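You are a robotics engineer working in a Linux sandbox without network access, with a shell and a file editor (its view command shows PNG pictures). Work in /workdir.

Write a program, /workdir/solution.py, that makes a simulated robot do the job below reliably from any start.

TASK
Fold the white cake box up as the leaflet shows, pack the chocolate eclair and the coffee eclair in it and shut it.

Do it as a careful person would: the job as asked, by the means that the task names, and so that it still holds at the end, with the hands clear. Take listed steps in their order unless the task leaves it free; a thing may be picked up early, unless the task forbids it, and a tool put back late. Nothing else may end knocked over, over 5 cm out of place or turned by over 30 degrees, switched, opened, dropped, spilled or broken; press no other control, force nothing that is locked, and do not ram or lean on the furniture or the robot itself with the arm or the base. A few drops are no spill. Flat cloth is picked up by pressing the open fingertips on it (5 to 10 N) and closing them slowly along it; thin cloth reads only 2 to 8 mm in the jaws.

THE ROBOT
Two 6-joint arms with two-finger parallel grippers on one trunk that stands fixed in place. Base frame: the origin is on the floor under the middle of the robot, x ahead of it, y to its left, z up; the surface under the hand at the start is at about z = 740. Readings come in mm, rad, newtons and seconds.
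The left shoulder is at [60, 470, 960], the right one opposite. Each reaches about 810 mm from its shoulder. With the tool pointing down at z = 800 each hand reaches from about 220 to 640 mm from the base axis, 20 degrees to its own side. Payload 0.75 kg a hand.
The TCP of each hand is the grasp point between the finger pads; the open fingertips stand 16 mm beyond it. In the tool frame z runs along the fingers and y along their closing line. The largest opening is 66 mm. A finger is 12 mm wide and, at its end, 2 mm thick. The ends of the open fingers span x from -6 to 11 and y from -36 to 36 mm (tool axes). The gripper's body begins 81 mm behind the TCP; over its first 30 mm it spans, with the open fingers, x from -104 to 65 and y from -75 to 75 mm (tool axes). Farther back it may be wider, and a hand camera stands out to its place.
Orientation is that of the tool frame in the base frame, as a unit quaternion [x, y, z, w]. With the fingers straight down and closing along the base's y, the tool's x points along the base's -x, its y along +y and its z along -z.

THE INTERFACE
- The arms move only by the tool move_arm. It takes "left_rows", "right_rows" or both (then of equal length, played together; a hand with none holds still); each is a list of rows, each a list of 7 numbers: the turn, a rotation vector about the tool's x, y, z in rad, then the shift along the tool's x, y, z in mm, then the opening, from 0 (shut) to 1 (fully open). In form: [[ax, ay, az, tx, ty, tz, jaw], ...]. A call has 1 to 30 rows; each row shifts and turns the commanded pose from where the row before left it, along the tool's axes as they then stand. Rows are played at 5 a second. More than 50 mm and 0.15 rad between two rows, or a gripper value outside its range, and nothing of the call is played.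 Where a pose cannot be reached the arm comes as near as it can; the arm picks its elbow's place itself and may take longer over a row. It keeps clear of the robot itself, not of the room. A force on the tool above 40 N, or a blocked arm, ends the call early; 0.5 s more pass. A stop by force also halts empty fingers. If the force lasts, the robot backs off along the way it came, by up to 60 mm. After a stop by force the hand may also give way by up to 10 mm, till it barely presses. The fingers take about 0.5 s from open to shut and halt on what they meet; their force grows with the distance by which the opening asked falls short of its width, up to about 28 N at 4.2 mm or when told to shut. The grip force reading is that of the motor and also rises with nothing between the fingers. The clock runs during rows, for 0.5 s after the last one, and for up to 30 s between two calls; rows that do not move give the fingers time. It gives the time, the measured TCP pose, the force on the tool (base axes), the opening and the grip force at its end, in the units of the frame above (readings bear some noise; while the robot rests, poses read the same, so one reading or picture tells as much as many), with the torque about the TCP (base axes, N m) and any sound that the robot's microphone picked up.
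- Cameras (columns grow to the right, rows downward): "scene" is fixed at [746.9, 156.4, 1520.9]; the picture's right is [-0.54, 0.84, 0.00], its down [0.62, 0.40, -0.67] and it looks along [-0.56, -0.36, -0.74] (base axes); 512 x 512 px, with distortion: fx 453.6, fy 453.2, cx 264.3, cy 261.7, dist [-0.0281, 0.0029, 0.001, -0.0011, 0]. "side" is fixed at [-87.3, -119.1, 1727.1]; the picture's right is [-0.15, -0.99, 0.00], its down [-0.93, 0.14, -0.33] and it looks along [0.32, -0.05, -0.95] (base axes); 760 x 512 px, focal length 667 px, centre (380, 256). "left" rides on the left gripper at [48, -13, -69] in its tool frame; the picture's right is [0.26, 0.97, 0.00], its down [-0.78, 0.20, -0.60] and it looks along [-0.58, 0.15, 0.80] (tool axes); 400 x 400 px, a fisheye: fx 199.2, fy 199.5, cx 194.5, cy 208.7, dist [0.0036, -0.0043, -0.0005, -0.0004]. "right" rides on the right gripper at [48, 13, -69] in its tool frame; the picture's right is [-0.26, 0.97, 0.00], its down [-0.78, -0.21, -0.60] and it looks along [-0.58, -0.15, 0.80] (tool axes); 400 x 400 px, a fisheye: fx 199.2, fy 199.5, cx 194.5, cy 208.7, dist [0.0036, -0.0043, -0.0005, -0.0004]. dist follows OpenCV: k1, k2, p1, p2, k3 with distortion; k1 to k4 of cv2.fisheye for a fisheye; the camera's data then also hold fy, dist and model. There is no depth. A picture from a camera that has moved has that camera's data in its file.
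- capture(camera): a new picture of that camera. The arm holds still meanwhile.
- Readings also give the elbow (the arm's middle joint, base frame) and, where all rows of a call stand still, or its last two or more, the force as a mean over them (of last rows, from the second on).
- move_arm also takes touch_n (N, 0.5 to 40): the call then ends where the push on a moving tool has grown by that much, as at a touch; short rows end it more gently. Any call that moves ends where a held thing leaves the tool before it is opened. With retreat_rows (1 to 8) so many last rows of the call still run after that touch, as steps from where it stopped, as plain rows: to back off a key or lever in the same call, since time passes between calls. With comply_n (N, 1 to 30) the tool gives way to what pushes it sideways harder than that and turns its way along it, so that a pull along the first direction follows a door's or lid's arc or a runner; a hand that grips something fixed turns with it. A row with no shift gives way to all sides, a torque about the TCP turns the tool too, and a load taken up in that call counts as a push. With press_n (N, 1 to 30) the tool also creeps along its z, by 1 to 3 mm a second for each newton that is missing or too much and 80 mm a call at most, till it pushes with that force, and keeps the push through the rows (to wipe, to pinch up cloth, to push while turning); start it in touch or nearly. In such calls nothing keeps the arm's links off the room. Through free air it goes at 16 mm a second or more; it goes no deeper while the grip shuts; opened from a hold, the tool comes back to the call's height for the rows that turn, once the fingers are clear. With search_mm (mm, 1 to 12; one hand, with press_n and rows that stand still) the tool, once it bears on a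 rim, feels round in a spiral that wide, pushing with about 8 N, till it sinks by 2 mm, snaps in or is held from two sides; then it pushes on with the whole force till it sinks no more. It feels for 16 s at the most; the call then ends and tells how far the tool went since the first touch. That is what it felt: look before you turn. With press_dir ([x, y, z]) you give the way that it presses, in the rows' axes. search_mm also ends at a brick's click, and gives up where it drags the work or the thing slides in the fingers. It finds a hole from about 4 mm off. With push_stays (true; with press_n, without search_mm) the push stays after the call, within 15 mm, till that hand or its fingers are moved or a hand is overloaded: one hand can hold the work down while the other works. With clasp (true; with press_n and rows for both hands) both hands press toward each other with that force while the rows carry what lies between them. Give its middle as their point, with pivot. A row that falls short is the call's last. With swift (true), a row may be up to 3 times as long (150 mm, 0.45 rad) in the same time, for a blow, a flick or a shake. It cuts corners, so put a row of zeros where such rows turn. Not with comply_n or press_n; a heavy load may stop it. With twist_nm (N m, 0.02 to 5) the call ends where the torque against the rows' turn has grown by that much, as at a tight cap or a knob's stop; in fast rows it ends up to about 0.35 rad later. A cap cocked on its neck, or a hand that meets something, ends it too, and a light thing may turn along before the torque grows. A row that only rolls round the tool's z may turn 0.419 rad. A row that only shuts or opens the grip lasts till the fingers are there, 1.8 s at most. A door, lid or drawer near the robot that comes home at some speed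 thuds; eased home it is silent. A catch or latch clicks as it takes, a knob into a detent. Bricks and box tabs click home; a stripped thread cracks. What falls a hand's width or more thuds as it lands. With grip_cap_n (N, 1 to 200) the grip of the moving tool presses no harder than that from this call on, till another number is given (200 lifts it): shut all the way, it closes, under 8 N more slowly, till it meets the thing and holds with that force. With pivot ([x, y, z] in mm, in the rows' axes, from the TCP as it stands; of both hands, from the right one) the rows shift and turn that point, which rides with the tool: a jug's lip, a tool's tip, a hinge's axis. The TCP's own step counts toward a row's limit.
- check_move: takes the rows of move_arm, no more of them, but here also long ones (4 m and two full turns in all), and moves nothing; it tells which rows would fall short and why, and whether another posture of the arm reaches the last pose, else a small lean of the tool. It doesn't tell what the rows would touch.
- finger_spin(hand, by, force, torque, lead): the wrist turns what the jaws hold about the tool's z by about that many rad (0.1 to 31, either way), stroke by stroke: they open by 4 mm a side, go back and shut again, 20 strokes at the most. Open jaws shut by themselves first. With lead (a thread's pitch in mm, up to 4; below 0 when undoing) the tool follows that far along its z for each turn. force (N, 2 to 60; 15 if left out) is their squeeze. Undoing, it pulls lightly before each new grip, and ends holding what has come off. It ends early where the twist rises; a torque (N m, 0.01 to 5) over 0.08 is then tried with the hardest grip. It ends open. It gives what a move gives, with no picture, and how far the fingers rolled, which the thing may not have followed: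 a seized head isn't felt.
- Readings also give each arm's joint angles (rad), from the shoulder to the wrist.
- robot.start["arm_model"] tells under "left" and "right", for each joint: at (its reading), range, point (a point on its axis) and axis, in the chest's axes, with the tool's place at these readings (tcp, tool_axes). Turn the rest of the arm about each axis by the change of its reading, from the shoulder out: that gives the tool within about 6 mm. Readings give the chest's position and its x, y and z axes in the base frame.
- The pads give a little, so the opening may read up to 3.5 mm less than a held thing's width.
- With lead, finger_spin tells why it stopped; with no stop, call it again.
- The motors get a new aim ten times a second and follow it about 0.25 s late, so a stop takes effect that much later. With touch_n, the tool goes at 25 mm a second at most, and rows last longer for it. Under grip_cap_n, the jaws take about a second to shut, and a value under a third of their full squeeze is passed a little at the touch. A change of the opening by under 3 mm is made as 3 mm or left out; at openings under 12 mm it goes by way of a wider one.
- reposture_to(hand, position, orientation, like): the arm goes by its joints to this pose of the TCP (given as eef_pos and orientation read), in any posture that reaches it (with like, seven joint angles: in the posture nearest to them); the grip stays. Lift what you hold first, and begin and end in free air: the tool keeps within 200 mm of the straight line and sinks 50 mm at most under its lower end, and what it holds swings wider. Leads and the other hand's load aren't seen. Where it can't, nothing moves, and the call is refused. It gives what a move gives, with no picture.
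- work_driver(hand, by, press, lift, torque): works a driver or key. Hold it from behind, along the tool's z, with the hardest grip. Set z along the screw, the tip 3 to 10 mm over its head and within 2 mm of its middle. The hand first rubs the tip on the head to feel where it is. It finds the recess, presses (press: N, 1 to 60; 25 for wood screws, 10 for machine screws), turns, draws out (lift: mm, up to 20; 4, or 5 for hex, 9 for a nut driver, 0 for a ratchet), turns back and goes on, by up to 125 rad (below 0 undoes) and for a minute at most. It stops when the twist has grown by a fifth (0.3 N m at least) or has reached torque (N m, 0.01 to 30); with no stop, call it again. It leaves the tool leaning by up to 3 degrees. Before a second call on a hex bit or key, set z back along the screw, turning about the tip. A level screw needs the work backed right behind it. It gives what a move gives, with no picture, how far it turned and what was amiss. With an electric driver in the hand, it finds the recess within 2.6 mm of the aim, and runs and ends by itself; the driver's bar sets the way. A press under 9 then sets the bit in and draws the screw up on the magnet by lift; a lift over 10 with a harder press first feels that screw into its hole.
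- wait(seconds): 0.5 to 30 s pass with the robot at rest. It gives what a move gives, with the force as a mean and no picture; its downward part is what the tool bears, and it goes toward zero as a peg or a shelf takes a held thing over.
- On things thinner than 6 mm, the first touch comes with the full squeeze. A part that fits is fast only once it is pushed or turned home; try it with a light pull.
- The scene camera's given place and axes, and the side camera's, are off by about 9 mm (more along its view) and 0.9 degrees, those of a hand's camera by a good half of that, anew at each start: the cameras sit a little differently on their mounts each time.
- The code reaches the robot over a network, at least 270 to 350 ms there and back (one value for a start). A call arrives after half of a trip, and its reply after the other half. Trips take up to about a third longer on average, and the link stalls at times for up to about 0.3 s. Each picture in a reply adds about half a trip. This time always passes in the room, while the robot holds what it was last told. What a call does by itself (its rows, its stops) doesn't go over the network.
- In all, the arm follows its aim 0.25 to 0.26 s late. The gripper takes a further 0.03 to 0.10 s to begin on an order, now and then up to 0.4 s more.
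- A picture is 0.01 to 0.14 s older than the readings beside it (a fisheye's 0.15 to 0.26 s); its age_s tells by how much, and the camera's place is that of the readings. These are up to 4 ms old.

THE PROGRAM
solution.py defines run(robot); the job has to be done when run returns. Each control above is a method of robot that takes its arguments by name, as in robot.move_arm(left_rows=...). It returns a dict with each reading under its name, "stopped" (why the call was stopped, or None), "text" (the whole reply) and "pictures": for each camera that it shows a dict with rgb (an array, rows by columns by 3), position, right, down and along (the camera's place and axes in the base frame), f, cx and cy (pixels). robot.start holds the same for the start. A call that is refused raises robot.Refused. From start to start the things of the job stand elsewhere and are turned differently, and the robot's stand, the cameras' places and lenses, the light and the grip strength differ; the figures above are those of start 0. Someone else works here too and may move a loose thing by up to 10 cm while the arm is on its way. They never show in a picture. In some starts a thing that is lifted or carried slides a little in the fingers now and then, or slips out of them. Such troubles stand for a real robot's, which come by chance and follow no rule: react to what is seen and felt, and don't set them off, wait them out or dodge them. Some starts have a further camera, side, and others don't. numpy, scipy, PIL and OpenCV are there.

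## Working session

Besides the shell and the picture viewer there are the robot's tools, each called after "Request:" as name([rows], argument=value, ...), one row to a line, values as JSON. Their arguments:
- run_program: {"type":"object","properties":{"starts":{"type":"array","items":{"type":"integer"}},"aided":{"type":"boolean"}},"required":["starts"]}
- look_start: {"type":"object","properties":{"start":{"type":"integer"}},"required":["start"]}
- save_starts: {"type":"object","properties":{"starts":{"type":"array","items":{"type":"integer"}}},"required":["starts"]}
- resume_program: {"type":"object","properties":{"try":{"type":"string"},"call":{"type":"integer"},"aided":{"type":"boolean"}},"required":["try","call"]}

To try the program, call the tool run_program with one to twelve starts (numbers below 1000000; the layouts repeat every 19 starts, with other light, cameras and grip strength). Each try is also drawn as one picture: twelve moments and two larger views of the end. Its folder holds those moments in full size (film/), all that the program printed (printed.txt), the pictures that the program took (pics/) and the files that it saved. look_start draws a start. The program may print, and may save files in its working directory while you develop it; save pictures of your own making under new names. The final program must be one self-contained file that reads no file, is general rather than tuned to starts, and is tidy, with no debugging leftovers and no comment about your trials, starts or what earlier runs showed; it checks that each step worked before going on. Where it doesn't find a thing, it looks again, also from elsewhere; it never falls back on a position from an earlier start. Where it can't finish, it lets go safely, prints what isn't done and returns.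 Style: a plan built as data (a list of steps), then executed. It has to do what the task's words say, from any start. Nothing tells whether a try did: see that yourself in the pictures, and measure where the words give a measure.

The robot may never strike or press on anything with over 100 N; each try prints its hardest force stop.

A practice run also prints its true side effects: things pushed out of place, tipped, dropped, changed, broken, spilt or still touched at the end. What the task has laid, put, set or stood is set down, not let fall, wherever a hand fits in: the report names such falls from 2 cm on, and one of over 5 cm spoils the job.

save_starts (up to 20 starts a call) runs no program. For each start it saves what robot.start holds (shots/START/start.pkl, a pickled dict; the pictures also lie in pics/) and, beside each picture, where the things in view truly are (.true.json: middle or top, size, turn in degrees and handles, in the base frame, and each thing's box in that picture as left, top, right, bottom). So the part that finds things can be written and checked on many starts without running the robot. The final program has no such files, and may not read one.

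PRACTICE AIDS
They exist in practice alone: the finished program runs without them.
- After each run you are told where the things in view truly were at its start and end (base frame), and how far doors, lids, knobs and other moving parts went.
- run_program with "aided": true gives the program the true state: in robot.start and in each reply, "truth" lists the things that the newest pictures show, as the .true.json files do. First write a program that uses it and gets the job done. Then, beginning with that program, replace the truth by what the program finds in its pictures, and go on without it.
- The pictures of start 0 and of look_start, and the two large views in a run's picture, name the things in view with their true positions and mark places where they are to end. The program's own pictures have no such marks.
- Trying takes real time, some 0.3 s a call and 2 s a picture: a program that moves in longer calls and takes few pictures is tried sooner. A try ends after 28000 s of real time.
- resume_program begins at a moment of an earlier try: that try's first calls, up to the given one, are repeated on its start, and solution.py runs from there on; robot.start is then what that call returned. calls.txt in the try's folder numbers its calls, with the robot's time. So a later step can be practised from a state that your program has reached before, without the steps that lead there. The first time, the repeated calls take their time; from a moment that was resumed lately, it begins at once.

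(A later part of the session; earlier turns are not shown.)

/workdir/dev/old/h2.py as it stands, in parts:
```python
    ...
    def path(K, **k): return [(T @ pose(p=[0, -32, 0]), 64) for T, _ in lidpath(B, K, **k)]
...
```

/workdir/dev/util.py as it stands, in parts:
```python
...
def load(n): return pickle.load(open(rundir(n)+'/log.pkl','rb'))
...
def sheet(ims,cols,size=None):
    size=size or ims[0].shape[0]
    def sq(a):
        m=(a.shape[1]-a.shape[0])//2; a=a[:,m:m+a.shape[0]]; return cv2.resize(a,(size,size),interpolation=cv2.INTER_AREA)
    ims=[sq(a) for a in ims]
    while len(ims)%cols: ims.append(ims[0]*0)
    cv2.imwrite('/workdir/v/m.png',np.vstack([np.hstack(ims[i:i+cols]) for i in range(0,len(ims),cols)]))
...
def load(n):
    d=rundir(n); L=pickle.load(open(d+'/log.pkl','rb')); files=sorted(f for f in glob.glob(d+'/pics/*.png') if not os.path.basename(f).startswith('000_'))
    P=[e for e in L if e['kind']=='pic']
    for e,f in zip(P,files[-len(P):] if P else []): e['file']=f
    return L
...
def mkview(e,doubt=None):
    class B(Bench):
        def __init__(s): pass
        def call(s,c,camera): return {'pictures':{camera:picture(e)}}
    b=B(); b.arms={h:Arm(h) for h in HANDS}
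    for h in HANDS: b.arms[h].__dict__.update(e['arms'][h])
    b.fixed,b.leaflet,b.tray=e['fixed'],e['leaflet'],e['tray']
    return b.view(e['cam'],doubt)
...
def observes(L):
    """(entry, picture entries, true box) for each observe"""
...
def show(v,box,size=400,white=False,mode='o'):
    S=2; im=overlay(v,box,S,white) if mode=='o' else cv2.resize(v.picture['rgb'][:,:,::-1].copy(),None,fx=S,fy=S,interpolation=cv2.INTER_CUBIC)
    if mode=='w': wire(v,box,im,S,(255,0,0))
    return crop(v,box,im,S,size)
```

```bash
cd /workdir/dev; cat see.py shim.py util.py mk.py
```

```text
# ---------------------------------------------------------------- seeing


def ramp(x, low, high):
    return np.clip((x - low) / (high - low), 0, 1)


def sample(image, pixels):
    return cv2.remap(image, pixels[..., 0].astype("f4"), pixels[..., 1].astype("f4"), cv2.INTER_LINEAR)


def best_step(strength, offsets):
    """Place and height of each row's peak, to a fraction of a sample."""
    k = np.clip(strength.argmax(1), 1, strength.shape[1] - 2)
    a, b, c = (strength[np.arange(len(k)), k + d] for d in (-1, 0, 1))
    shift = np.clip(0.5 * (a - c) / np.minimum(a - 2 * b + c, -1e-6), -1, 1)
    return offsets[k] + shift * (offsets[1] - offsets[0]), b


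def edge_normals(picture, T, points, ways):
    """Pixels of edge points, and the unit normals of the edges in the picture."""
    px = project(picture, apply(T, points))
    t = project(picture, apply(T, points + ways)) - px
    return px, t[:, ::-1] * [1, -1] / np.maximum(np.linalg.norm(t, axis=1, keepdims=True), 1e-9)


def solve(residuals, x, steps, rounds):
    """Gauss-Newton with difference quotients; returns the estimate and its information matrix."""
    for _ in range(rounds):
        r = residuals(x)
        J = np.column_stack([(residuals(x + e * step) - r) / step for e, step in zip(np.eye(len(x)), steps)])
        H = J.T @ J
        x = x - np.linalg.solve(H + 1e-9 * np.eye(len(x)), J.T @ r)
    return x, H


TWIST_STEPS = np.array([1e-4] * 3 + [1e-2] * 3)
WORK_AREA = np.array(list(product(range(270, 560, 8), range(-600, 380, 8), [TABLE])), float)


class View:
    """A picture, its camera's pose and how well that is known (rad, mm), and what each pixel seems to be.

    white is 1 on board, -1 on wood and 0 where it is too dark to tell; pastry is 1 on an eclair."""

    def __init__(self, picture, camera, doubt):
        self.picture, self.T, self.doubt = picture, inv(camera), np.repeat(doubt, 3)
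        red, _, blue = cv2.split(cv2.GaussianBlur(picture["rgb"].astype("f4"), (0, 0), 0.7))
        tint = np.log((blue + 10) / (red + 10))
        table = self.pixels(WORK_AREA)[None]
        level = max(float(np.percentile(sample(red, table), 96)), 60.0)
        light = red / level
        wood, board = tint_levels(np.sort(sample(tint, table)[sample(light, table) > 0.5]))
        white = 2 * ramp(tint, 0.7 * wood + 0.3 * board, 0.25 * wood + 0.75 * board) - 1
        self.white = (white * np.where(white > 0, ramp(light, 0.35, 0.55), ramp(light, 0.15, 0.3))).astype("f4")
        self.contrast = ((blue - np.exp((wood + board) / 2) * red) / level).astype("f4")
        icing = (1 - ramp(light, 0.35, 0.55)) * ramp(-tint, -board + 0.12, -board + 0.3)
        self.pastry = np.maximum(ramp(-tint, -wood + 0.12, -wood + 0.4), icing).astype("f4")

    def pixels(self, points):
        return project(self.picture, apply(self.T, points))

    def shows(self, px):
        height, width = self.white.shape
        return (px.min(1) > 3) & (px[:, 0] < width - 4) & (px[:, 1] < height - 4) & (
            np.hypot(px[:, 0] - self.picture["cx"], px[:, 1] - self.picture["cy"]) < 1.03 * self.picture["f"])

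    def cover(self, polygons):
        """The pixels that polygons in the base frame cover."""
        mask = np.zeros(self.white.shape, "u1")
        for polygon in polygons:
            cv2.fillPoly(mask, [np.round(self.pixels(polygon) * 8).astype("i4")], 1, shift=3)
        return mask


def tint_levels(tints):
    """The tints of wood and of board, from the sorted tints of the table's lit pixels."""
    if len(tints) < 20:
        return -0.58, -0.14
    count = np.arange(1, len(tints))
    low = np.cumsum(tints)[:-1] / count
    high = (tints.sum() - low * count) / count[::-1]
    split = np.argmax(count * count[::-1] * (high - low) ** 2) + 1
    wood, board = np.median(tints[:split]), np.median(tints[split:])
    if board - wood < 0.25 or board < -0.38:
        wood = np.median(tints)
        board = wood + 0.42
    return wood, board


def search(layers, centre, reach, step, rounds=2):
    """The place on the table (x, y, yaw) at which a pattern scores best, and that score.

    Each layer is a view, an image of it, the pattern's points and their weights."""
    centre, reach, step = (np.array(a, float) for a in (centre, reach, step))
    for _ in range(rounds):
        xs, ys, yaws = (c + s * np.arange(-round(r / s), round(r / s) + 1) for c, r, s in zip(centre, reach, step))
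        spots = np.array(list(product(xs, ys, [TABLE])))
        scores = np.array([sum(sample(image, view.pixels(spots[:, None] + points @ turn_z(yaw).T)) @ weights
                               for view, image, points, weights in layers) for yaw in yaws])
        i, j = np.unravel_index(scores.argmax(), scores.shape)
        centre, reach, step = np.array([*spots[j, :2], yaws[i]]), step, step / 3
    return centre, scores.max()


def silhouette(view, box, skip=()):
    """The rim points that the view should show against the table.

    For each: its index, the point on the flat blank, its pixel and the outward normal in the picture."""
    poses = rim_poses(box.place, box.angles)
    mask = view.cover(box.polygons(set(PANELS) - set(skip))).astype("f4")
    middle = RIM + 2 * RIM_WAY
    low, normal = edge_normals(view.picture, view.T, carried(poses, middle), carried(poses, RIM_WAY) - poses[:, :3, 3])
    high = view.pixels(carried(poses, middle + Z * BOARD))
    parts = []
    for n in (normal, -normal):
        upper = ((high - low) * n).sum(1) > 0
        px = np.where(upper[:, None], high, low)
        covered = sample(mask, px[:, None] + n[:, None] * np.array([2.2, 4.0])[None, :, None]).max(1) > 0.3
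        keep = np.flatnonzero(~covered & view.shows(px) & ~np.isin(RIM_PANEL, list(skip)))
        parts.append((keep, (middle + np.outer(upper, Z * BOARD))[keep], px[keep], n[keep]))
    return [np.concatenate(part) for part in zip(*parts)]


def find_edges(view, px, normal, reach):
    """Along each normal, how far off the step from board to wood lies, and whether there is one."""
    s = np.arange(-reach - 2.5, reach + 2.6, 0.5)
    grid = px[:, None] + normal[:, None] * s[None, :, None]
    white, contrast = sample(view.white, grid), sample(view.contrast, grid)
    valid = ramp(white[:, :-10], 0, 0.5) * ramp(-white[:, 10:], 0, 0.5)
    strength = (contrast[:, 3:-7] - contrast[:, 7:-3]) * valid * np.exp(-0.5 * (s[5:-5] / reach) ** 2)
    offset, height = best_step(strength, s[5:-5])
    return offset, height > 0.025


def box_pattern(view, box, skip, margin):
    """A layer for the search: points so many millimetres inside and outside the box's silhouette."""
    index, points, px, normal = (a[::2] for a in silhouette(view, box, skip))
    distance = np.linalg.norm(apply(view.T, carried(rim_poses(box.place, box.angles)[index], points)), axis=1)[:, None]
    step = normal * np.maximum(margin * view.picture["f"] / distance, 2.0)
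    pairs = np.concatenate([rays(view.picture, px + sign * step) * distance for sign in (-1, 1)])
    return view, view.white, apply(inv(view.T @ on_table(box.place)), pairs), np.repeat([1.0, -1.0], len(px))


def shift_box(views, box, reach, turn, skip=()):
    """Searches for the box around its believed place, so far (mm) and so much turned (degrees)."""
    step = float(np.clip(reach / 8, 4, 14))
    layers = [box_pattern(view, box, skip, step * 0.7 + 2) for view in views if len(silhouette(view, box, skip)[0]) > 8]
    if layers:
        box.place = search(layers, box.place, (reach, reach, turn), (step, step, step / 3))[0]


def fit_box(views, box, reaches, skip=(), play=(10.0, 10.0, 4.0)):
    """Fits the box's place and angles and the views' poses to the edges seen.

    Returns the information on the last view's twist."""
    names = [name for name, doubt in box.doubts.items() if doubt > 0 and name not in skip]
    first = 3 + len(names)
    start = np.r_[box.place, [box.angles[name] for name in names], np.zeros(6 * len(views))]
    spread = np.concatenate([play, [box.doubts[name] for name in names]] + [view.doubt for view in views])
    steps = np.r_[[1e-2] * first, np.tile(TWIST_STEPS, len(views))]
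    seats, x = [view.T for view in views], start

    def misses(x):
        poses = rim_poses(x[:3], {**box.angles, **dict(zip(names, x[3:]))})
        return np.concatenate([((project(view.picture, apply(twist(turn) @ seat, carried(poses[index], points)))
                                 - target) * normal).sum(1) for view, seat, turn, (index, points, target, normal)
                               in zip(views, seats, x[first:].reshape(-1, 6), edges)])

    for reach in reaches:
        edges = []
        for view in views:
            index, points, px, normal = silhouette(view, box, skip)
            offset, found = find_edges(view, px, normal, reach) if len(px) else (np.zeros(0), np.zeros(0, bool))
            edges.append([a[found] for a in (index, points, px + normal * offset[:, None], normal)])
        for _ in range(2):
            weight = 1 / (1 + (misses(x) / max(0.8, reach / 3)) ** 2) / max(1.0, reach / 3)
            x, H = solve(lambda x: np.r_[misses(x) * weight, (x - start) / spread], x, steps, 1)
        box.place = x[:3]
        box.angles.update(zip(names, x[3:first]))
        for view, seat, turn in zip(views, seats, x[first:].reshape(-1, 6)):
            view.T = twist(turn) @ seat
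    return H[-6:, -6:]


def scan_crease(views, box, name):
    """Sets a crease to the angle at which the panels on it cover the most board and the least wood."""
    moving = with_children([name])
    expected, doubt = box.angles[name], box.doubts[name]
    angles = np.arange(max(0.0, expected - 3 * doubt), min(135.0, expected + 3 * doubt), 3.0)
    scores = -40 * ((angles - expected) / doubt) ** 2
    for view in views:
        area = (np.linalg.norm(inv(view.T)[:3, 3] - on_table(box.place)[:3, 3]) / view.picture["f"]) ** 2
        free = view.white * (1 - view.cover(box.polygons(set(PANELS) - moving)))
        scores += [min(area, 2.0) * (free * view.cover(box.polygons(moving, {**box.angles, name: angle}))).sum()
                   for angle in angles]
    box.angles[name] = angles[scores.argmax()]


def agreement(views, box):
    """How many silhouette points the views bear out, and how many they speak against."""
    good = bad = 0
    for view in views:
        _, _, px, normal = silhouette(view, box)
        if len(px):
            inside, outside = sample(view.white, px[:, None] + normal[:, None] * np.array([[-2.5], [2.5]])).T
            good += int(((inside > 0.3) & (outside < -0.3)).sum())
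            bad += int(((inside < -0.5) | (outside > 0.5)).sum())
    return good, bad


def track_box(views, box, watch=(), reach=24.0):
    """Brings the belief about the box up to date; the watched creases may be far from what is expected."""
    skip = with_children(watch)
    shift_box(views, box, reach, reach / 4, skip)
    fit_box(views, box, (8, 4), skip)
    for name in list(watch) * min(2, len(watch)):
        scan_crease(views, box, name)
    fit_box(views, box, (6, 3, 2))
    good, bad = agreement(views, box)
    return good > 60 and bad < 0.45 * good


LEAFLET_HALF, LEAFLET_LEAN, LEAFLET_TOP = 210.0, 0.415, 265.0
TRAY_HALF = np.array([85.0, 70.0])


def leaflet_points(ys, zs, back=0.0):
    return np.array([[LEAFLET_LEAN * z + back, y, z] for y, z in product(ys, zs)])


def prism_faces(place, section, half):
    """The faces of a prism along y, given by its section in x and z, in the base frame."""
    ends = [np.array([(x, y, z) for x, z in section], float) for y in (-half, half)]
    faces = ends + [np.array([ends[0][k - 1], ends[0][k], ends[1][k], ends[1][k - 1]]) for k in range(len(section))]
    return [apply(on_table(place), along_outline(face, 30.0)[0]) for face in faces]


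def leaflet_faces(place):
    top = (LEAFLET_LEAN * LEAFLET_TOP - 4, LEAFLET_TOP + 8)
    return prism_faces(place, [(-6, 0), top, (200, 0)], LEAFLET_HALF + 8)


def tray_faces(place):
    x = TRAY_HALF[0] + 6
    return prism_faces(place, [(-x, 0), (-x, 12), (x, 12), (x, 0)], TRAY_HALF[1] + 6)


def find_leaflet(views, box):
    """The place of the middle of the leaflet's foot, searched for beyond the blank."""
    across, up = np.linspace(-200, 200, 21), np.linspace(15, 150, 7)
    inside = np.concatenate([leaflet_points(across, [9]), leaflet_points([-202, 202], up)])
    outside = np.concatenate([leaflet_points(across, [0], -9), leaflet_points([-220, 220], up)])
    weights = np.repeat([1.0, -1.0], len(inside))
    layers = [(view, view.white * (1 - view.cover(box.polygons(PANELS))), np.concatenate([inside, outside]), weights)
              for view in views if inv(view.T)[0, 3] < box.place[0] + 140]
    return search(layers, (box.place[0] + 220, box.place[1], 0), (110, 240, 27), (10, 16, 3))


def eclair_pattern():
    """Points on an eclair and round it, and their weights."""
    length = np.linspace(-42, 42, 8)
    on = [(x, y, 16) for x, y in product((-12, -5, 5, 12), length)] + [(x, y, 14) for x, y in product((-7, 0, 7), (-48, 48))]
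    off = [(x, y, 12) for x, y in product((-27, -21, 21, 27), length)] + [(x, y, 12) for x, y in product((-9, 0, 9), (-59, 59))]
    return np.array(on + off, float), np.repeat([1.0, -1.0], len(on)) / len(on)


ECLAIR_PATTERN = eclair_pattern()


def find_tray(views, box):
    """The tray's place, searched for beside the blank: no wood within its rim, two eclairs, and wood all round."""
    rim = along_outline(np.array([[-1, -1, 0], [1, -1, 0], [1, 1, 0], [-1, 1, 0]]) * [*TRAY_HALF, 0], 25.0)[0]
    points = np.concatenate([rim * [0.88, 0.87, 0] + 4 * Z, rim * [1.14, 1.17, 0]])
    weights = np.repeat([0.5, -0.5], len(rim)) / len(rim)
    pair = np.concatenate([ECLAIR_PATTERN[0][::3] + X * x for x in (-38, 38)]), np.tile(ECLAIR_PATTERN[1][::3], 2)
    layers = [layer for view in views for layer in ((view, np.minimum(view.white + 1, 1), points, weights),
                                                    (view, view.pastry, *pair))]
    place, score = search(layers, (400, box.place[1] + 400, 0), (180, 170, 84), (12, 12, 12), 3)
    return place, score / len(views)


def find_eclair(views, centre, reach, others=()):
    """The place of the most eclair-like thing near a point, other than those at given places, and how like it is."""
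    layers = []
    for view in views:
        taken = [apply(on_table(other), [[-22, -58, 14], [22, -58, 14], [22, 58, 14], [-22, 58, 14]]) for other in others]
        layers.append((view, view.pastry * (1 - view.cover(taken)), *ECLAIR_PATTERN))
    place, score = search(layers, (centre[0], centre[1], 0), (*reach, 84), (8, 8, 12), 3)
    return place, score / len(views)


# ---- development shim
import pickle, base64, sys, traceback, time as _time
LOG, TRUE, COUNT, MARK = [], {}, [0], {}
SHORT = {'left side':'far side','right side':'near side','left front ear':'far front ear','right front ear':'near front ear','left back ear':'far back ear','right back ear':'near back ear','left lid wing':'far wing','right lid wing':'near wing','front wall':'front','wall top':'top','inner wall':'inner','back wall':'back','lid flap':'flap','white cake box':'box'}
def _truth(r):
    for t in r.get('truth') or []:
        n = t['name'].replace('white cake box ', ''); TRUE[SHORT.get(n, n)] = t
def _where():
    f, out = sys._getframe(2), []
    while f:
        out.append(f'{f.f_code.co_name}:{f.f_lineno}'); f = f.f_back
    return out
def _entry(s, kind, **kw):
    LOG.append(dict(kind=kind, n=COUNT[0], t=MARK.get('t', 0), truth=dict(TRUE), cpu=_time.process_time(), box=deepcopy(s.box.__dict__) if getattr(s, 'box', None) else None, **kw)); return LOG[-1]
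_call = Rig.call
def call(s, control, **kw):
    COUNT[0] += 1
    try: r = _call(s, control, **kw)
    except Blocked as e:
        _entry(s, 'refused', why=str(e), stack=_where()); raise
    _truth(r); MARK['t'] = r.get('time_s', MARK.get('t', 0))
    e = _entry(s, 'pic' if control == 'capture' else 'move', control=control, stack=_where(), r={k: v for k, v in r.items() if k not in ('pictures', 'truth')},
               arms={h: deepcopy(a.__dict__) for h, a in s.arms.items()})
    if control == 'capture':
        e.update(cam=kw['camera'], pic={k: v for k, v in r['pictures'][kw['camera']].items() if k != 'rgb'}, fixed=dict(s.fixed), leaflet=s.leaflet, tray=s.tray)
    return r
Rig.call = call
def true_box():
    b = TRUE['box']; return np.array([b['centre'][0], b['centre'][1], (b['yaw'] + 360) % 360 - 180])
_observe = Bench.observe
def observe(s, *hands):
    prior = deepcopy(s.box.__dict__)
    try: views = _observe(s, *hands)
    except Blocked:
        _entry(s, 'observe', prior=prior, ok=False, hands=hands); views = None
        if 'place' not in FLAGS: raise
        s.box.doubts = {n: min(d, 3.0) for n, d in s.box.doubts.items()}
    else: _entry(s, 'observe', prior=prior, ok=True, hands=hands, agree=agreement(views, s.box))
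    if 'angles' in FLAGS and TRUE:
        for n in s.box.angles:
            if n in TRUE: s.box.angles[n] = float(TRUE[n]['now'])
    if 'place' in FLAGS and TRUE:
        if 'dB' not in MARK: MARK['dB'] = on_table(s.box.place) @ inv(on_table(true_box()))
        s.box.place = place_of(MARK['dB'] @ on_table(true_box()))
    return views
Bench.observe = observe
def _save(bench):
    d = {k: v for k, v in bench.__dict__.items() if k not in ('robot', 'arms', 'box')}
    return pickle.dumps(dict(d=d, arms={h: a.__dict__ for h, a in bench.arms.items()}, box=bench.box.__dict__ if bench.box else None, n=COUNT[0], truth=TRUE, mark=MARK))
class Stop(BaseException): pass
_plan = build_plan
def build_plan():
    def spy(i, step):
        def act(bench, attempt, *things):
            if MARK.get('moved') != COUNT[0] and 'nomark' not in FLAGS and LOG and LOG[-1]['kind'] != 'move': bench.wait(0.5)
            _entry(bench, 'attempt', step=i, words=step.words, attempt=attempt, state=_save(bench))
            MARK['step'] = i
            if i > LAST: raise Stop()
            try: step.act(bench, attempt, *things)
            except Blocked as e:
                _entry(bench, 'blocked', step=i, why=str(e)); raise
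            _entry(bench, 'acted', step=i, done=bool(step.done(bench)))
        return step._replace(act=act)
    plan = [spy(i, s) for i, s in enumerate(_plan())]
    MARK_PLAN[:] = plan
    return plan[FIRST:]
MARK_PLAN = []
_init = Bench.__init__
def init(s, robot):
    _truth(robot.start)
    if not STATE: return _init(s, robot)
    st = pickle.loads(base64.b64decode(STATE))
    s.__dict__.update(st['d']); s.robot = robot; s.arms = {h: Arm(h) for h in HANDS}
    for h in HANDS: s.arms[h].__dict__.update(st['arms'][h])
    s.box = Box(np.zeros(3)); s.box.__dict__.update(st['box']); COUNT[0] = st['n']; MARK.update(st['mark'])
    TRUE.update({**st['truth'], **TRUE}); BENCH.append(s)
Bench.__init__ = init
BENCH = []
_perform = perform
def perform(bench, step, following):
    if bench.holder and BENCH:
        BENCH.clear()
        for p in MARK_PLAN:
            if p.holder and p.holder[0] == bench.holder[0] and np.allclose(p.holder[1], bench.holder[1]): bench.holder = p.holder
    return _perform(bench, step, following) or ('goon' in FLAGS and MARK.get('step', 0) > 6 and (recover(bench) or True))
_run = run
def run(robot):
    try: globals().get('experiment', _run)(robot)
    except Stop: print('stopped for practice')
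    except Exception: print(traceback.format_exc()[-900:])
    finally: pickle.dump(LOG, open('log.pkl', 'wb'))
import pickle,glob,json,sys,time,os
for _f in 'kin cam model rig see calib job ops plan'.split(): exec(open(f'/workdir/dev/{_f}.py').read())
np.set_printoptions(suppress=True,linewidth=200,precision=1)
def rundir(n):
    a=str(n).split('.'); return sorted(glob.glob(f'/workdir/runs/{int(a[0]):03d}_'+(f'start{a[1]}' if len(a)>1 else '*')))[0]
def load(n): return pickle.load(open(rundir(n)+'/log.pkl','rb'))
def pics(n): return [l for l in load(n) if l['kind']=='pic']
def truth(s):
    things={}
    for f in glob.glob(f'/workdir/shots/{s}/pics/*.true.json'):
        for t in json.load(open(f))['things']: things[t['name'].replace('white cake box ','')]=t
    return things
def start(s): return pickle.load(open(f'/workdir/shots/{s}/start.pkl','rb'))
def tplace(b,add=180): return np.array([b['centre'][0],b['centre'][1],(b['yaw']+add+180)%360-180])
def rectify(p,T,u0,u1,v0,v1,s=2,z=3):
    U,V=np.meshgrid(np.arange(u1,u0,-1/s),np.arange(v1,v0,-1/s),indexing='ij')
    px=project(p,apply(T,np.stack([U,V,U*0+z],-1))).astype('f4')
    return cv2.remap(p['rgb'][:,:,::-1].copy(),px[...,0],px[...,1],cv2.INTER_CUBIC)
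def overlay(v,box,S=1.0,white=False):
    im=v.picture['rgb'][:,:,::-1].copy() if not white else cv2.cvtColor((127+127*v.white).astype('u1'),cv2.COLOR_GRAY2BGR)
    im=cv2.resize(im,None,fx=S,fy=S,interpolation=cv2.INTER_CUBIC)
    i,_,px,n=silhouette(v,box)
    if len(px):
        o,f=find_edges(v,px,n,2)
        for q,ok in zip(px,f): cv2.circle(im,tuple(((q+.5)*S-.5).round().astype(int)),1,(0,200,0) if ok else (0,0,255),-1)
    return im
def sheet(ims,cols,size=None):
    size=size or ims[0].shape[0]
    def sq(a):
        m=(a.shape[1]-a.shape[0])//2; a=a[:,m:m+a.shape[0]]; return cv2.resize(a,(size,size),interpolation=cv2.INTER_AREA)
    ims=[sq(a) for a in ims]
    while len(ims)%cols: ims.append(ims[0]*0)
    cv2.imwrite('/workdir/v/m.png',np.vstack([np.hstack(ims[i:i+cols]) for i in range(0,len(ims),cols)]))
_D={}
def load(n):
    d=rundir(n); L=pickle.load(open(d+'/log.pkl','rb')); files=sorted(f for f in glob.glob(d+'/pics/*.png') if not os.path.basename(f).startswith('000_'))
    P=[e for e in L if e['kind']=='pic']
    for e,f in zip(P,files[-len(P):] if P else []): e['file']=f
    return L
def picture(e):
    p=dict(e['pic'])
    if 'rgb' not in p: p['rgb']=cv2.imread(e['file'])[:,:,::-1].copy()
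    return p
def mkview(e,doubt=None):
    class B(Bench):
        def __init__(s): pass
        def call(s,c,camera): return {'pictures':{camera:picture(e)}}
    b=B(); b.arms={h:Arm(h) for h in HANDS}
    for h in HANDS: b.arms[h].__dict__.update(e['arms'][h])
    b.fixed,b.leaflet,b.tray=e['fixed'],e['leaflet'],e['tray']
    return b.view(e['cam'],doubt)
def mkbox(d):
    b=Box(np.zeros(3)); b.__dict__.update(deepcopy(d)); return b
def observes(L):
    """(entry, picture entries, true box) for each observe"""
    out=[];dB=None
    for i,e in enumerate(L):
        if e['kind']=='observe':
            k=len(e['hands'])+len(L[i-1].get('fixed',{})); ps=L[i-k:i]; t=None
            if 'box' in e['truth']:
                P=on_table(tplace(e['truth']['box']))
                if dB is None: dB=on_table(e['box']['place'])@inv(P)
                t=Box(place_of(dB@P))
                for n in t.angles: t.angles[n]=float(e['truth'].get(n,{}).get('now',e['box']['angles'][n]))
            out.append((e,ps,t))
    return out
def wire(v,box,im,S,col):
    for p in box.polygons(PANELS)[1::2]:
        cv2.polylines(im,[(((v.pixels(p)+.5)*S-.5)*8).round().astype('i4')],True,col,1,cv2.LINE_AA,3)
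def crop(v,box,im,S,size):
    px=v.pixels(box.rim()); px=px[v.shows(px)]; c=(px.min(0)+px.max(0))/2; h=max(px.max(0)-px.min(0))/2+15
    M=np.array([[1,0,-(c[0]-h)*S],[0,1,-(c[1]-h)*S]])*size/(2*h*S); return cv2.warpAffine(im,M,(size,size),flags=cv2.INTER_AREA)
def show(v,box,size=400,white=False,mode='o'):
    S=2; im=overlay(v,box,S,white) if mode=='o' else cv2.resize(v.picture['rgb'][:,:,::-1].copy(),None,fx=S,fy=S,interpolation=cv2.INTER_CUBIC)
    if mode=='w': wire(v,box,im,S,(255,0,0))
    return crop(v,box,im,S,size)
# usage: mk.py final | mk.py [from=RUN[.start]:call] [last=N] [flags=a,b] [exp=file]
import sys,pickle,glob,base64
D='/workdir/dev/'
src=''.join(open(D+p+'.py').read() for p in 'head kin cam model rig see calib job ops plan'.split() if glob.glob(D+p+'.py'))
o=dict(a.split('=') for a in sys.argv[1:] if '=' in a)
if 'final' not in sys.argv:
    state,first='',0
    if 'from' in o:
        r,n=o['from'].split(':'); a=r.split('.'); run=sorted(glob.glob(f'/workdir/runs/{int(a[0]):03d}_'+(f'start{a[1]}' if len(a)>1 else '*')))[0]
        e=[l for l in pickle.load(open(run+'/log.pkl','rb')) if l['kind']=='attempt' and l['n']==int(n)][0]
        state,first=base64.b64encode(e['state']).decode(),int(o.get('first',e['step'])); print(run,e['words'])
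    src+=f"\nSTATE={state!r}\nFIRST={first}\nLAST={o.get('last',99)}\nFLAGS={o.get('flags','').split(',')!r}\n"+open(D+'shim.py').read()
    if 'exp' in o: src+=open(D+o['exp']).read()
open('/workdir/solution.py','w').write(src)
compile(src,'solution.py','exec')
```

```bash
cd /workdir/dev; cat lg.py; python lg.py 70 all 7 9
```

```text
# lg.py RUN[.start] [a b]  : attempts, or all calls from a to b ;  lg.py RUN all -> one line per start
exec(open('/workdir/dev/util.py').read())
AB={'far side':'fs','near side':'ns','far front ear':'ffe','near front ear':'nfe','far back ear':'fbe','near back ear':'nbe','far wing':'fw','near wing':'nw','front':'fr','top':'top','inner':'in','back':'bk','lid':'lid','flap':'fl'}
I=lambda v:','.join(f'{x:.0f}' for x in v)
def tang(e): return {n:e['truth'][n]['now'] for n in AB if n in e['truth'] and 'now' in e['truth'][n]}
def tb(e): return tplace(e['truth']['box']) if 'box' in e['truth'] else None
def diffs(e,lim=4):
    t=tang(e); return ' '.join(f"{AB[n]}:{e['box']['angles'][n]:.0f}/{t[n]:.0f}" for n in t if abs(e['box']['angles'][n]-t[n])>lim)
def attempts(L,lo=0,hi=99):
    said={};dB=None;line='';worst=0;step=0
    for e in L:
        if e['kind']=='attempt':
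            step=e['step'];line=f"[{e['n']}] {e['t']:.0f}s {e['step']}.{e['attempt']} {e['words'][:26]}";worst=0;stops=0
        if e['kind']=='move' and e['r'].get('stopped') and line: stops+=1
        if e['kind']=='observe' and e['ok'] and tb(e) is not None:
            if dB is None: dB=on_table(e['box']['place'])@inv(on_table(tb(e)))
            d=e['box']['place']-place_of(dB@on_table(tb(e))); worst=max(worst,np.hypot(d[0],d[1])+abs(d[2])*1.5)
        if e['kind'] in('blocked','acted'):
            t=tang(e) or (e['box']['angles'] if e['box'] else {}); ch=' '.join(f'{AB[n]}={v:.0f}' for n,v in t.items() if abs(v-said.get(n,0))>=2); said.update({n:v for n,v in t.items() if abs(v-said.get(n,0))>=2})
            if lo<=step<=hi: print(line,'|',ch,'|',I(e['box']['place']) if e['box'] else '',f'e{worst:.0f}' if worst>3 else '',f's{stops}' if stops else '',diffs(e) if e['box'] else '', e.get('why','')[:70] or ('OK' if e['done'] else ''))
        if e['kind']=='refused' and lo<=step<=hi: print('   refused',e['n'],e['why'][:150])
def calls(L,a,b):
    said={};dB=np.eye(4);first=True
    for e in L:
        if e['kind']=='observe' and e['ok'] and first and tb(e) is not None: dB=on_table(e['box']['place'])@inv(on_table(tb(e))); first=False
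        t=tang(e); ch=' '.join(f'{AB[n]}={v:.0f}' for n,v in t.items() if abs(v-said.get(n,0))>=1.5); said.update({n:v for n,v in t.items() if abs(v-said.get(n,0))>=1.5})
        if not a<=e['n']<=b: last=e if e['kind']=='move' else locals().get('last'); continue
        if e['kind']=='move':
            B=dB@on_table(tb(e)) if tb(e) is not None else on_table(e['box']['place']); out=''
            for h in HANDS:
                A=Arm(h);A.__dict__.update(e['arms'][h])
                if A.aim[2,3]<TABLE+200 and (last is None or np.abs(last['arms'][h]['q']-A.q).max()>0.003 or abs(last['arms'][h]['width']-A.width)>.5):
                    out+=f" {h[0]} {I((inv(B)@A.tip())[:3,3])} e{I(B[:3,:3].T@(A.tip()-A.aim)[:3,3])} w{A.width:.0f} F{I(B[:3,:3].T@e['r'][h+'_wrist_force'])}"
            fn=[s for s in e['stack'] if s.split(':')[0] not in('call','play','go','move','trace','bear','wait','travel','rise','follow','<listcomp>')][0]
            P=place_of(B); mv=I(P) if last is None or tb(e) is None or np.abs(tb(e)-tb(last)).max()>=1 else ''
            tl=e['truth'].get('box',{}).get('tilt')
            print(f"{e['n']} {fn}{out} {ch} {mv}",f't{tl}' if tl else '',('STOP '+e['r']['stopped'][10:60]) if e['r'].get('stopped') else '',*re.findall('heard:.*|out of reach',e['r'].get('text','')))
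            last=e
        elif e['kind']=='observe': print(f"{e['n']} OBS",e['hands'],e.get('agree'),'' if e['ok'] else 'FAILED',I(e['box']['place']-place_of(dB@on_table(tb(e)))) if tb(e) is not None else I(e['box']['place']),diffs(e,3))
        elif e['kind']!='pic': print(e['n'],e['kind'],e.get('words',''),e.get('why',''))
if __name__=='__main__':
    a=sys.argv
    if len(a)>2 and a[2]=='all':
        for d in sorted(glob.glob(f'/workdir/runs/{int(a[1]):03d}_*')):
            print('==',d[-12:]); attempts(pickle.load(open(d+'/log.pkl','rb')),*map(int,a[3:]))
    elif len(a)>2 and a[2]=='s': attempts(load(a[1]),*map(int,a[3:]))
    elif len(a)>2: calls(load(a[1]),int(a[2]),int(a[3]))
    else: attempts(load(a[1]))
== /070_start12
[418] 866s 7.0 lift the inner wall's edge | top=2 | 365,-163,3    
[443] 920s 7.1 lift the inner wall's edge |  | 366,-171,3    
[462] 957s 7.2 lift the inner wall's edge | top=5 | 366,-181,3    
[479] 990s 7.3 lift the inner wall's edge | top=12 | 366,-188,3    
[496] 1024s 7.4 lift the inner wall's edge |  | 365,-197,3    
[511] 1050s 7.5 lift the inner wall's edge |  | 364,-204,3    
[526] 1077s 7.6 lift the inner wall's edge |  | 365,-210,4    
[541] 1104s 7.7 lift the inner wall's edge |  | 365,-217,4    
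[555] 1129s 7.8 lift the inner wall's edge |  | 366,-221,4    
[569] 1154s 7.9 lift the inner wall's edge |  | 367,-224,4    
[595] 1201s 8.0 raise the front wall | fs=78 ns=71 nfe=68 fr=43 top=14 | 370,-222,4    OK
[643] 1314s 9.0 roll the inner wall into i | fs=83 ns=83 ffe=84 nfe=83 fr=58 top=56 | 343,-154,-5 e4 s4  
[725] 1466s 9.1 roll the inner wall into i | in=49 | 382,-67,-3  s1  
[817] 1642s 9.2 roll the inner wall into i | in=39 | 351,-131,-4 e5 s3  
== s/070_start2
[301] 660s 7.0 lift the inner wall's edge | top=10 | 374,-163,4    
[326] 714s 7.1 lift the inner wall's edge | top=17 | 375,-168,4    
[345] 750s 7.2 lift the inner wall's edge | top=23 in=3 | 375,-169,4    
[361] 782s 7.3 lift the inner wall's edge | top=27 in=8 | 375,-171,3    OK
[383] 826s 8.0 raise the front wall | fs=79 ns=72 fr=37 | 376,-172,3    OK
[429] 934s 9.0 roll the inner wall into i | fs=89 ns=89 ffe=90 nfe=90 fr=89 top=87 in=92 | 385,-150,-8    OK
== s/070_start5
[361] 786s 7.0 lift the inner wall's edge | top=9 | 339,-223,-9    
[386] 840s 7.1 lift the inner wall's edge | top=16 | 337,-228,-9    
[403] 874s 7.2 lift the inner wall's edge | top=20 in=6 | 336,-230,-9    
[417] 905s 7.3 lift the inner wall's edge | in=20 | 334,-231,-9    
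[433] 940s 7.4 lift the inner wall's edge | in=28 | 334,-231,-9    
[447] 972s 7.5 lift the inner wall's edge |  | 335,-229,-9    
[463] 1006s 7.6 lift the inner wall's edge | in=31 | 334,-230,-9    
[477] 1038s 7.7 lift the inner wall's edge |  | 334,-230,-9    
[493] 1072s 7.8 lift the inner wall's edge |  | 333,-233,-9    
[507] 1103s 7.9 lift the inner wall's edge |  | 333,-233,-9    
[551] 1187s 8.0 raise the front wall | fs=81 ns=77 ffe=80 fr=29 top=28 in=33 | 363,-223,6 e4   OK
[597] 1296s 9.0 roll the inner wall into i | fs=84 ns=83 ffe=83 nfe=82 fr=52 top=58 | 354,-144,-8 e4 s4  
[674] 1439s 9.1 roll the inner wall into i |  | 355,-122,-9  s2  
[747] 1575s 9.2 roll the inner wall into i |  | 359,-105,-10 e3 s5  
== s/070_start7
[364] 784s 7.0 lift the inner wall's edge | fs=85 top=10 | 364,-188,-7 e4   
[387] 826s 7.1 lift the inner wall's edge | top=16 | 364,-195,-7    
[406] 862s 7.2 lift the inner wall's edge | top=20 in=6 | 365,-195,-7    
[422] 896s 7.3 lift the inner wall's edge | in=20 | 365,-196,-8 e3   
[438] 928s 7.4 lift the inner wall's edge | in=26 | 364,-198,-7    
[453] 960s 7.5 lift the inner wall's edge | in=28 | 363,-203,-7    
[469] 993s 7.6 lift the inner wall's edge |  | 364,-206,-7    
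[485] 1026s 7.7 lift the inner wall's edge | in=30 | 363,-211,-7    
[501] 1059s 7.8 lift the inner wall's edge | ffe=77 | 362,-213,-7    
[517] 1092s 7.9 lift the inner wall's edge |  | 362,-215,-7    
[544] 1145s 8.0 raise the front wall | fs=82 ns=78 ffe=81 fr=25 top=30 in=32 | 362,-216,-7    
[564] 1199s 8.1 raise the front wall | ns=70 fr=34 | 362,-216,-7    OK
[608] 1302s 9.0 roll the inner wall into i | fs=89 ns=89 ffe=90 nfe=90 fr=89 top=85 in=94 | 367,-137,-10 e5   OK
```

```bash
cd /workdir/dev; python lg.py 70.12 428 495 | grep -E "lift_edge|land|attempt" | cut -c1-150; echo; python lg.py 70.2 310 380 | grep -E "lift_edge|lift_fur|attempt" | cut -c1-150
```

```text
429 land:1238 r -0,164,6 e-0,1,3 w65 F2,3,4    
430 land:1239 r -1,162,2 e-1,-0,-2 w65 F-5,-8,7    
431 lift_edge:1256 r -3,156,2 e-3,3,-2 w65 F13,20,-6    
432 lift_edge:1257 r -2,156,1 e-2,1,-1 w65 F12,18,-7  364,-156,3  
433 lift_edge:1258 r -2,155,1 e-2,-0,-1 w65 F6,13,8    
434 lift_edge:1259 r -3,157,-0 e-4,-1,-2 w61 F-7,-7,15  364,-159,3  
435 lift_edge:1260 r -5,157,11 e-4,-1,-1 w58 F5,8,12 top=13 in=12 365,-160,3  
436 lift_edge:1261 r -3,153,18 e-2,-2,-2 w53 F3,6,11 top=2 in=-1 365,-161,3  
443 attempt lift the inner wall's edge 
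444 land:1235 r 1,162,58 e1,-0,1 w66 F-10,-17,0    
445 land:1236 r -1,159,12 e-1,-3,-1 w66 F-9,-13,3    
448 land:1238 r 0,162,4 e0,-0,1 w66 F-8,-14,4    
449 land:1239 r 1,163,2 e1,1,-2 w66 F7,10,8    
450 lift_edge:1256 r -2,155,2 e-2,2,-2 w66 F13,20,-7    
451 lift_edge:1257 r -1,155,1 e-1,2,-2 w66 F12,18,-6  365,-164,3  
452 lift_edge:1258 r -1,155,1 e-1,1,-1 w66 F4,7,8    
453 lift_edge:1259 r -1,155,0 e-1,-0,-2 w64 F4,8,16  365,-165,3  
454 lift_edge:1260 r -1,155,12 e-1,1,-1 w59 F5,8,10 top=15 in=11 365,-166,3  
455 lift_edge:1261 r -1,153,17 e-1,-0,-2 w53 F5,8,9 top=3 in=-1 365,-168,3  
462 attempt lift the inner wall's edge 
463 land:1235 r -1,163,59 e-1,1,2 w66 F-9,-16,1    
464 land:1236 r -0,163,13 e-0,1,0 w66 F-0,1,4    
465 land:1238 r 0,163,5 e0,1,1 w66 F0,1,4    
466 land:1239 r 0,163,2 e0,0,-1 w66 F6,10,8    
467 lift_edge:1256 r -2,155,2 e-2,0,-2 w66 F12,19,-6  366,-173,3  
468 lift_edge:1257 r -2,155,1 e-2,-1,-2 w66 F10,15,-4  366,-174,3  
469 lift_edge:1258 r -2,155,2 e-2,-0,-1 w66 F4,8,10    
470 lift_edge:1259 r -1,154,1 e-1,-2,-2 w66 F-0,2,15    
471 lift_edge:1260 r -1,156,12 e-2,-2,-1 w58 F2,6,11 top=15 in=10 365,-178,3  
472 lift_edge:1261 r -0,153,17 e-2,-3,-2 w52 F4,6,10 top=5 in=-1 365,-179,3  
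479 attempt lift the inner wall's edge 
480 land:1235 r -1,163,57 e-1,1,1 w66 F-10,-15,2    
481 land:1236 r 0,163,12 e0,0,-1 w66 F0,2,4    
482 land:1238 r -0,162,2 e-0,-0,-1 w66 F2,3,3    
483 land:1239    
484 lift_edge:1256 r -3,155,2 e-3,1,-2 w66 F11,17,-5  366,-182,3  
485 lift_edge:1257 r -1,155,2 e-2,-1,-1 w66 F9,14,-5  366,-185,3  
486 lift_edge:1258 r -2,155,1 e-2,-2,-2 w66 F-1,3,12    
487 lift_edge:1259 r -2,155,1 e-2,-2,-1 w66 F-7,-5,18    
488 lift_edge:1260 r -2,155,11 e-2,-2,-2 w59 F0,4,12 top=18 in=10 366,-186,3  
489 lift_edge:1261 r -1,152,18 e-2,-1,-2 w55 F4,6,12 top=30 in=14   

314 lift_edge:1256 r -5,156,2 e-5,2,-1 w65 F15,25,-4  374,-159,4  
315 lift_edge:1257 r -4,156,0 e-5,1,-2 w65 F13,21,-3  374,-160,4  
316 lift_edge:1258 r -4,156,-0 e-5,0,-2 w65 F1,4,9    
317 lift_edge:1259 r -4,157,-0 e-5,1,-2 w63 F1,5,16    
318 lift_edge:1260 r -5,154,10 e-5,-2,-2 w59 F4,8,12 top=13 in=13 375,-161,4  
319 lift_edge:1261 r -4,151,17 e-3,-1,-2 w55 F5,6,13 top=27 in=15   
326 attempt lift the inner wall's edge 
333 lift_edge:1256 r -4,154,2 e-4,2,-2 w66 F11,21,-3    
334 lift_edge:1257 r -6,155,0 e-5,0,-2 w66 F12,20,-1  375,-165,4  
335 lift_edge:1258 r -6,154,-0 e-5,-1,-3 w66 F11,19,13  375,-166,4  
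336 lift_edge:1259 r -6,154,-0 e-5,-2,-3 w66 F4,10,18    
337 lift_edge:1260 r -6,154,11 e-5,-1,-2 w59 F5,10,13 top=24 in=11   
338 lift_edge:1261 r -4,149,17 e-3,-2,-2 w56 F4,5,15 top=39 in=14   
345 attempt lift the inner wall's edge 
352 lift_further:1272 r -4,156,1 e-4,-2,-2 w57 F5,8,10    
353 lift_further:1274 r -2,152,19 e-2,-1,-3 w48 F1,-1,12 top=46 in=16 375,-168,4  
354 lift_further:1274    
361 attempt lift the inner wall's edge 
368 lift_further:1272 r -2,157,1 e-2,-2,-2 w47 F4,7,6  375,-170,4  
369 lift_further:1274 r -3,150,17 e-1,-1,-1 w43 F1,-0,13 top=52 in=21 375,-170,3  
370 lift_further:1274 r -4,150,17 e-1,-0,-1 w42 F1,1,14    
```

```bash
cd /workdir; cat > /tmp/a.py <<'E'
exec(open('/workdir/dev/util.py').read())
for s in (2,5,7,12):
    L=load(f'70.{s}'); P=[e for e in L if e['kind']=='pic']
    print(s,len(P),L[-1]['n'],round(L[-1]['t']),'cpu',round(L[-1]['cpu']),'wall',round(os.path.getmtime(P[-1]['file'])-os.path.getmtime(P[0]['file'])))
E
python /tmp/a.py; ls -la --time-style=full-iso runs/070_start2 | head; ls runs/070_start2/pics | head -5; du -sh runs; df -h . | tail -1
```

```text
2 242 964 2086 cpu 80 wall 0
5 352 1363 2915 cpu 102 wall 0
7 280 1106 2383 cpu 86 wall 0
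12 438 1534 3158 cpu 150 wall 0
total 9048
drwxr-xr-x  4 agent agent    4096 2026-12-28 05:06:38.891752562 +0000 .
drwxr-xr-x 80 agent agent    4096 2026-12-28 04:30:16.107850589 +0000 ..
-rw-r--r--  1 agent agent   20187 1970-01-01 00:00:00.000000000 +0000 calls.txt
drwxr-xr-x  2 agent agent    4096 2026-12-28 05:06:38.771752568 +0000 film
-rw-r--r--  1 agent agent 1170429 1970-01-01 00:00:00.000000000 +0000 film.png
-rw-r--r--  1 agent agent 7943905 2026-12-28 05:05:26.835755798 +0000 log.pkl
drwxr-xr-x  2 agent agent   20480 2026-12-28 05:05:20.760524914 +0000 pics
-rw-r--r--  1 agent agent      36 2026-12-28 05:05:26.671755806 +0000 printed.txt
-rw-r--r--  1 agent agent   88565 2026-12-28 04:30:13.076046666 +0000 solution.py
000_left.json
000_left.png
000_right.json
000_right.png
000_scene.json
2.7G	runs
/dev/vda        252G  4.2G   78G   6% /
```

```bash
cd /workdir; ls -la --time-style=full-iso runs/070_start*/printed.txt runs/069_start*/{printed.txt,solution.py} runs/068_start*/{printed.txt,solution.py} | awk '{print $7,$9}'; ps aux --sort=-%cpu | head -5 | cut -c1-150
```

```text
03:51:41.687954527 runs/068_start0/printed.txt
03:38:41.395194572 runs/068_start0/solution.py
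03:58:35.595935939 runs/068_start2/printed.txt
03:38:38.591450149 runs/068_start2/solution.py
04:07:19.255912422 runs/069_start12/printed.txt
04:03:08.870577889 runs/069_start12/solution.py
04:25:23.127863746 runs/069_start2/printed.txt
04:03:05.845218101 runs/069_start2/solution.py
04:12:58.439897189 runs/069_start5/printed.txt
04:03:07.905244501 runs/069_start5/solution.py
04:25:15.379864094 runs/069_start7/printed.txt
04:03:08.164595338 runs/069_start7/solution.py
05:24:34.119704275 runs/070_start12/printed.txt
05:05:26.671755806 runs/070_start2/printed.txt
05:20:23.075715549 runs/070_start5/printed.txt
05:10:42.815741608 runs/070_start7/printed.txt
USER       PID %CPU %MEM    VSZ   RSS TTY      STAT START   TIME COMMAND
root      5236  0.3  0.0      0     0 ?        I    01:40   0:53 [kdamond.0]
root         1  0.3  0.3  66236 13716 ?        S<Ll Dec27   2:00 /process_api --firecracker-init --addr 0.0.0.0:2024 --max-ws-buffer-size 32768 --bloc
root      7315  0.0  0.0      0     0 ?        I    05:12   0:00 [kworker/1:0-events]
```

```bash
cd /workdir; cat > /tmp/a.py <<'E'
exec(open('/workdir/dev/util.py').read())
L=load('70.2'); O=observes(L)
print(len(O),[ (e['n'],e['hands']) for e,_,_ in O][::4])
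ims=[]
for k in (8,22,40,70):
    e,ps,t=O[k]
    for p in ps: ims.append(show(mkview(p),t,400,mode='n'))
print([len(O[k][1]) for k in (8,22,40,70)])
sheet(ims,len(O[8][1]))
E
python /tmp/a.py
```

```text
73 [(37, ()), (91, ('right',)), (140, ('right',)), (191, ('left',)), (233, ('right',)), (267, ('left',)), (307, ('right',)), (376, ('right',)), (407, ('right',)), (456, ('right',)), (507, ('right',)), (576, ('right',)), (625, ('right',)), (682, ('right',)), (732, ('right',)), (786, ('right',)), (828, ('right',)), (891, ('left',)), (963, ('left',))]
[3, 3, 3, 3]
```

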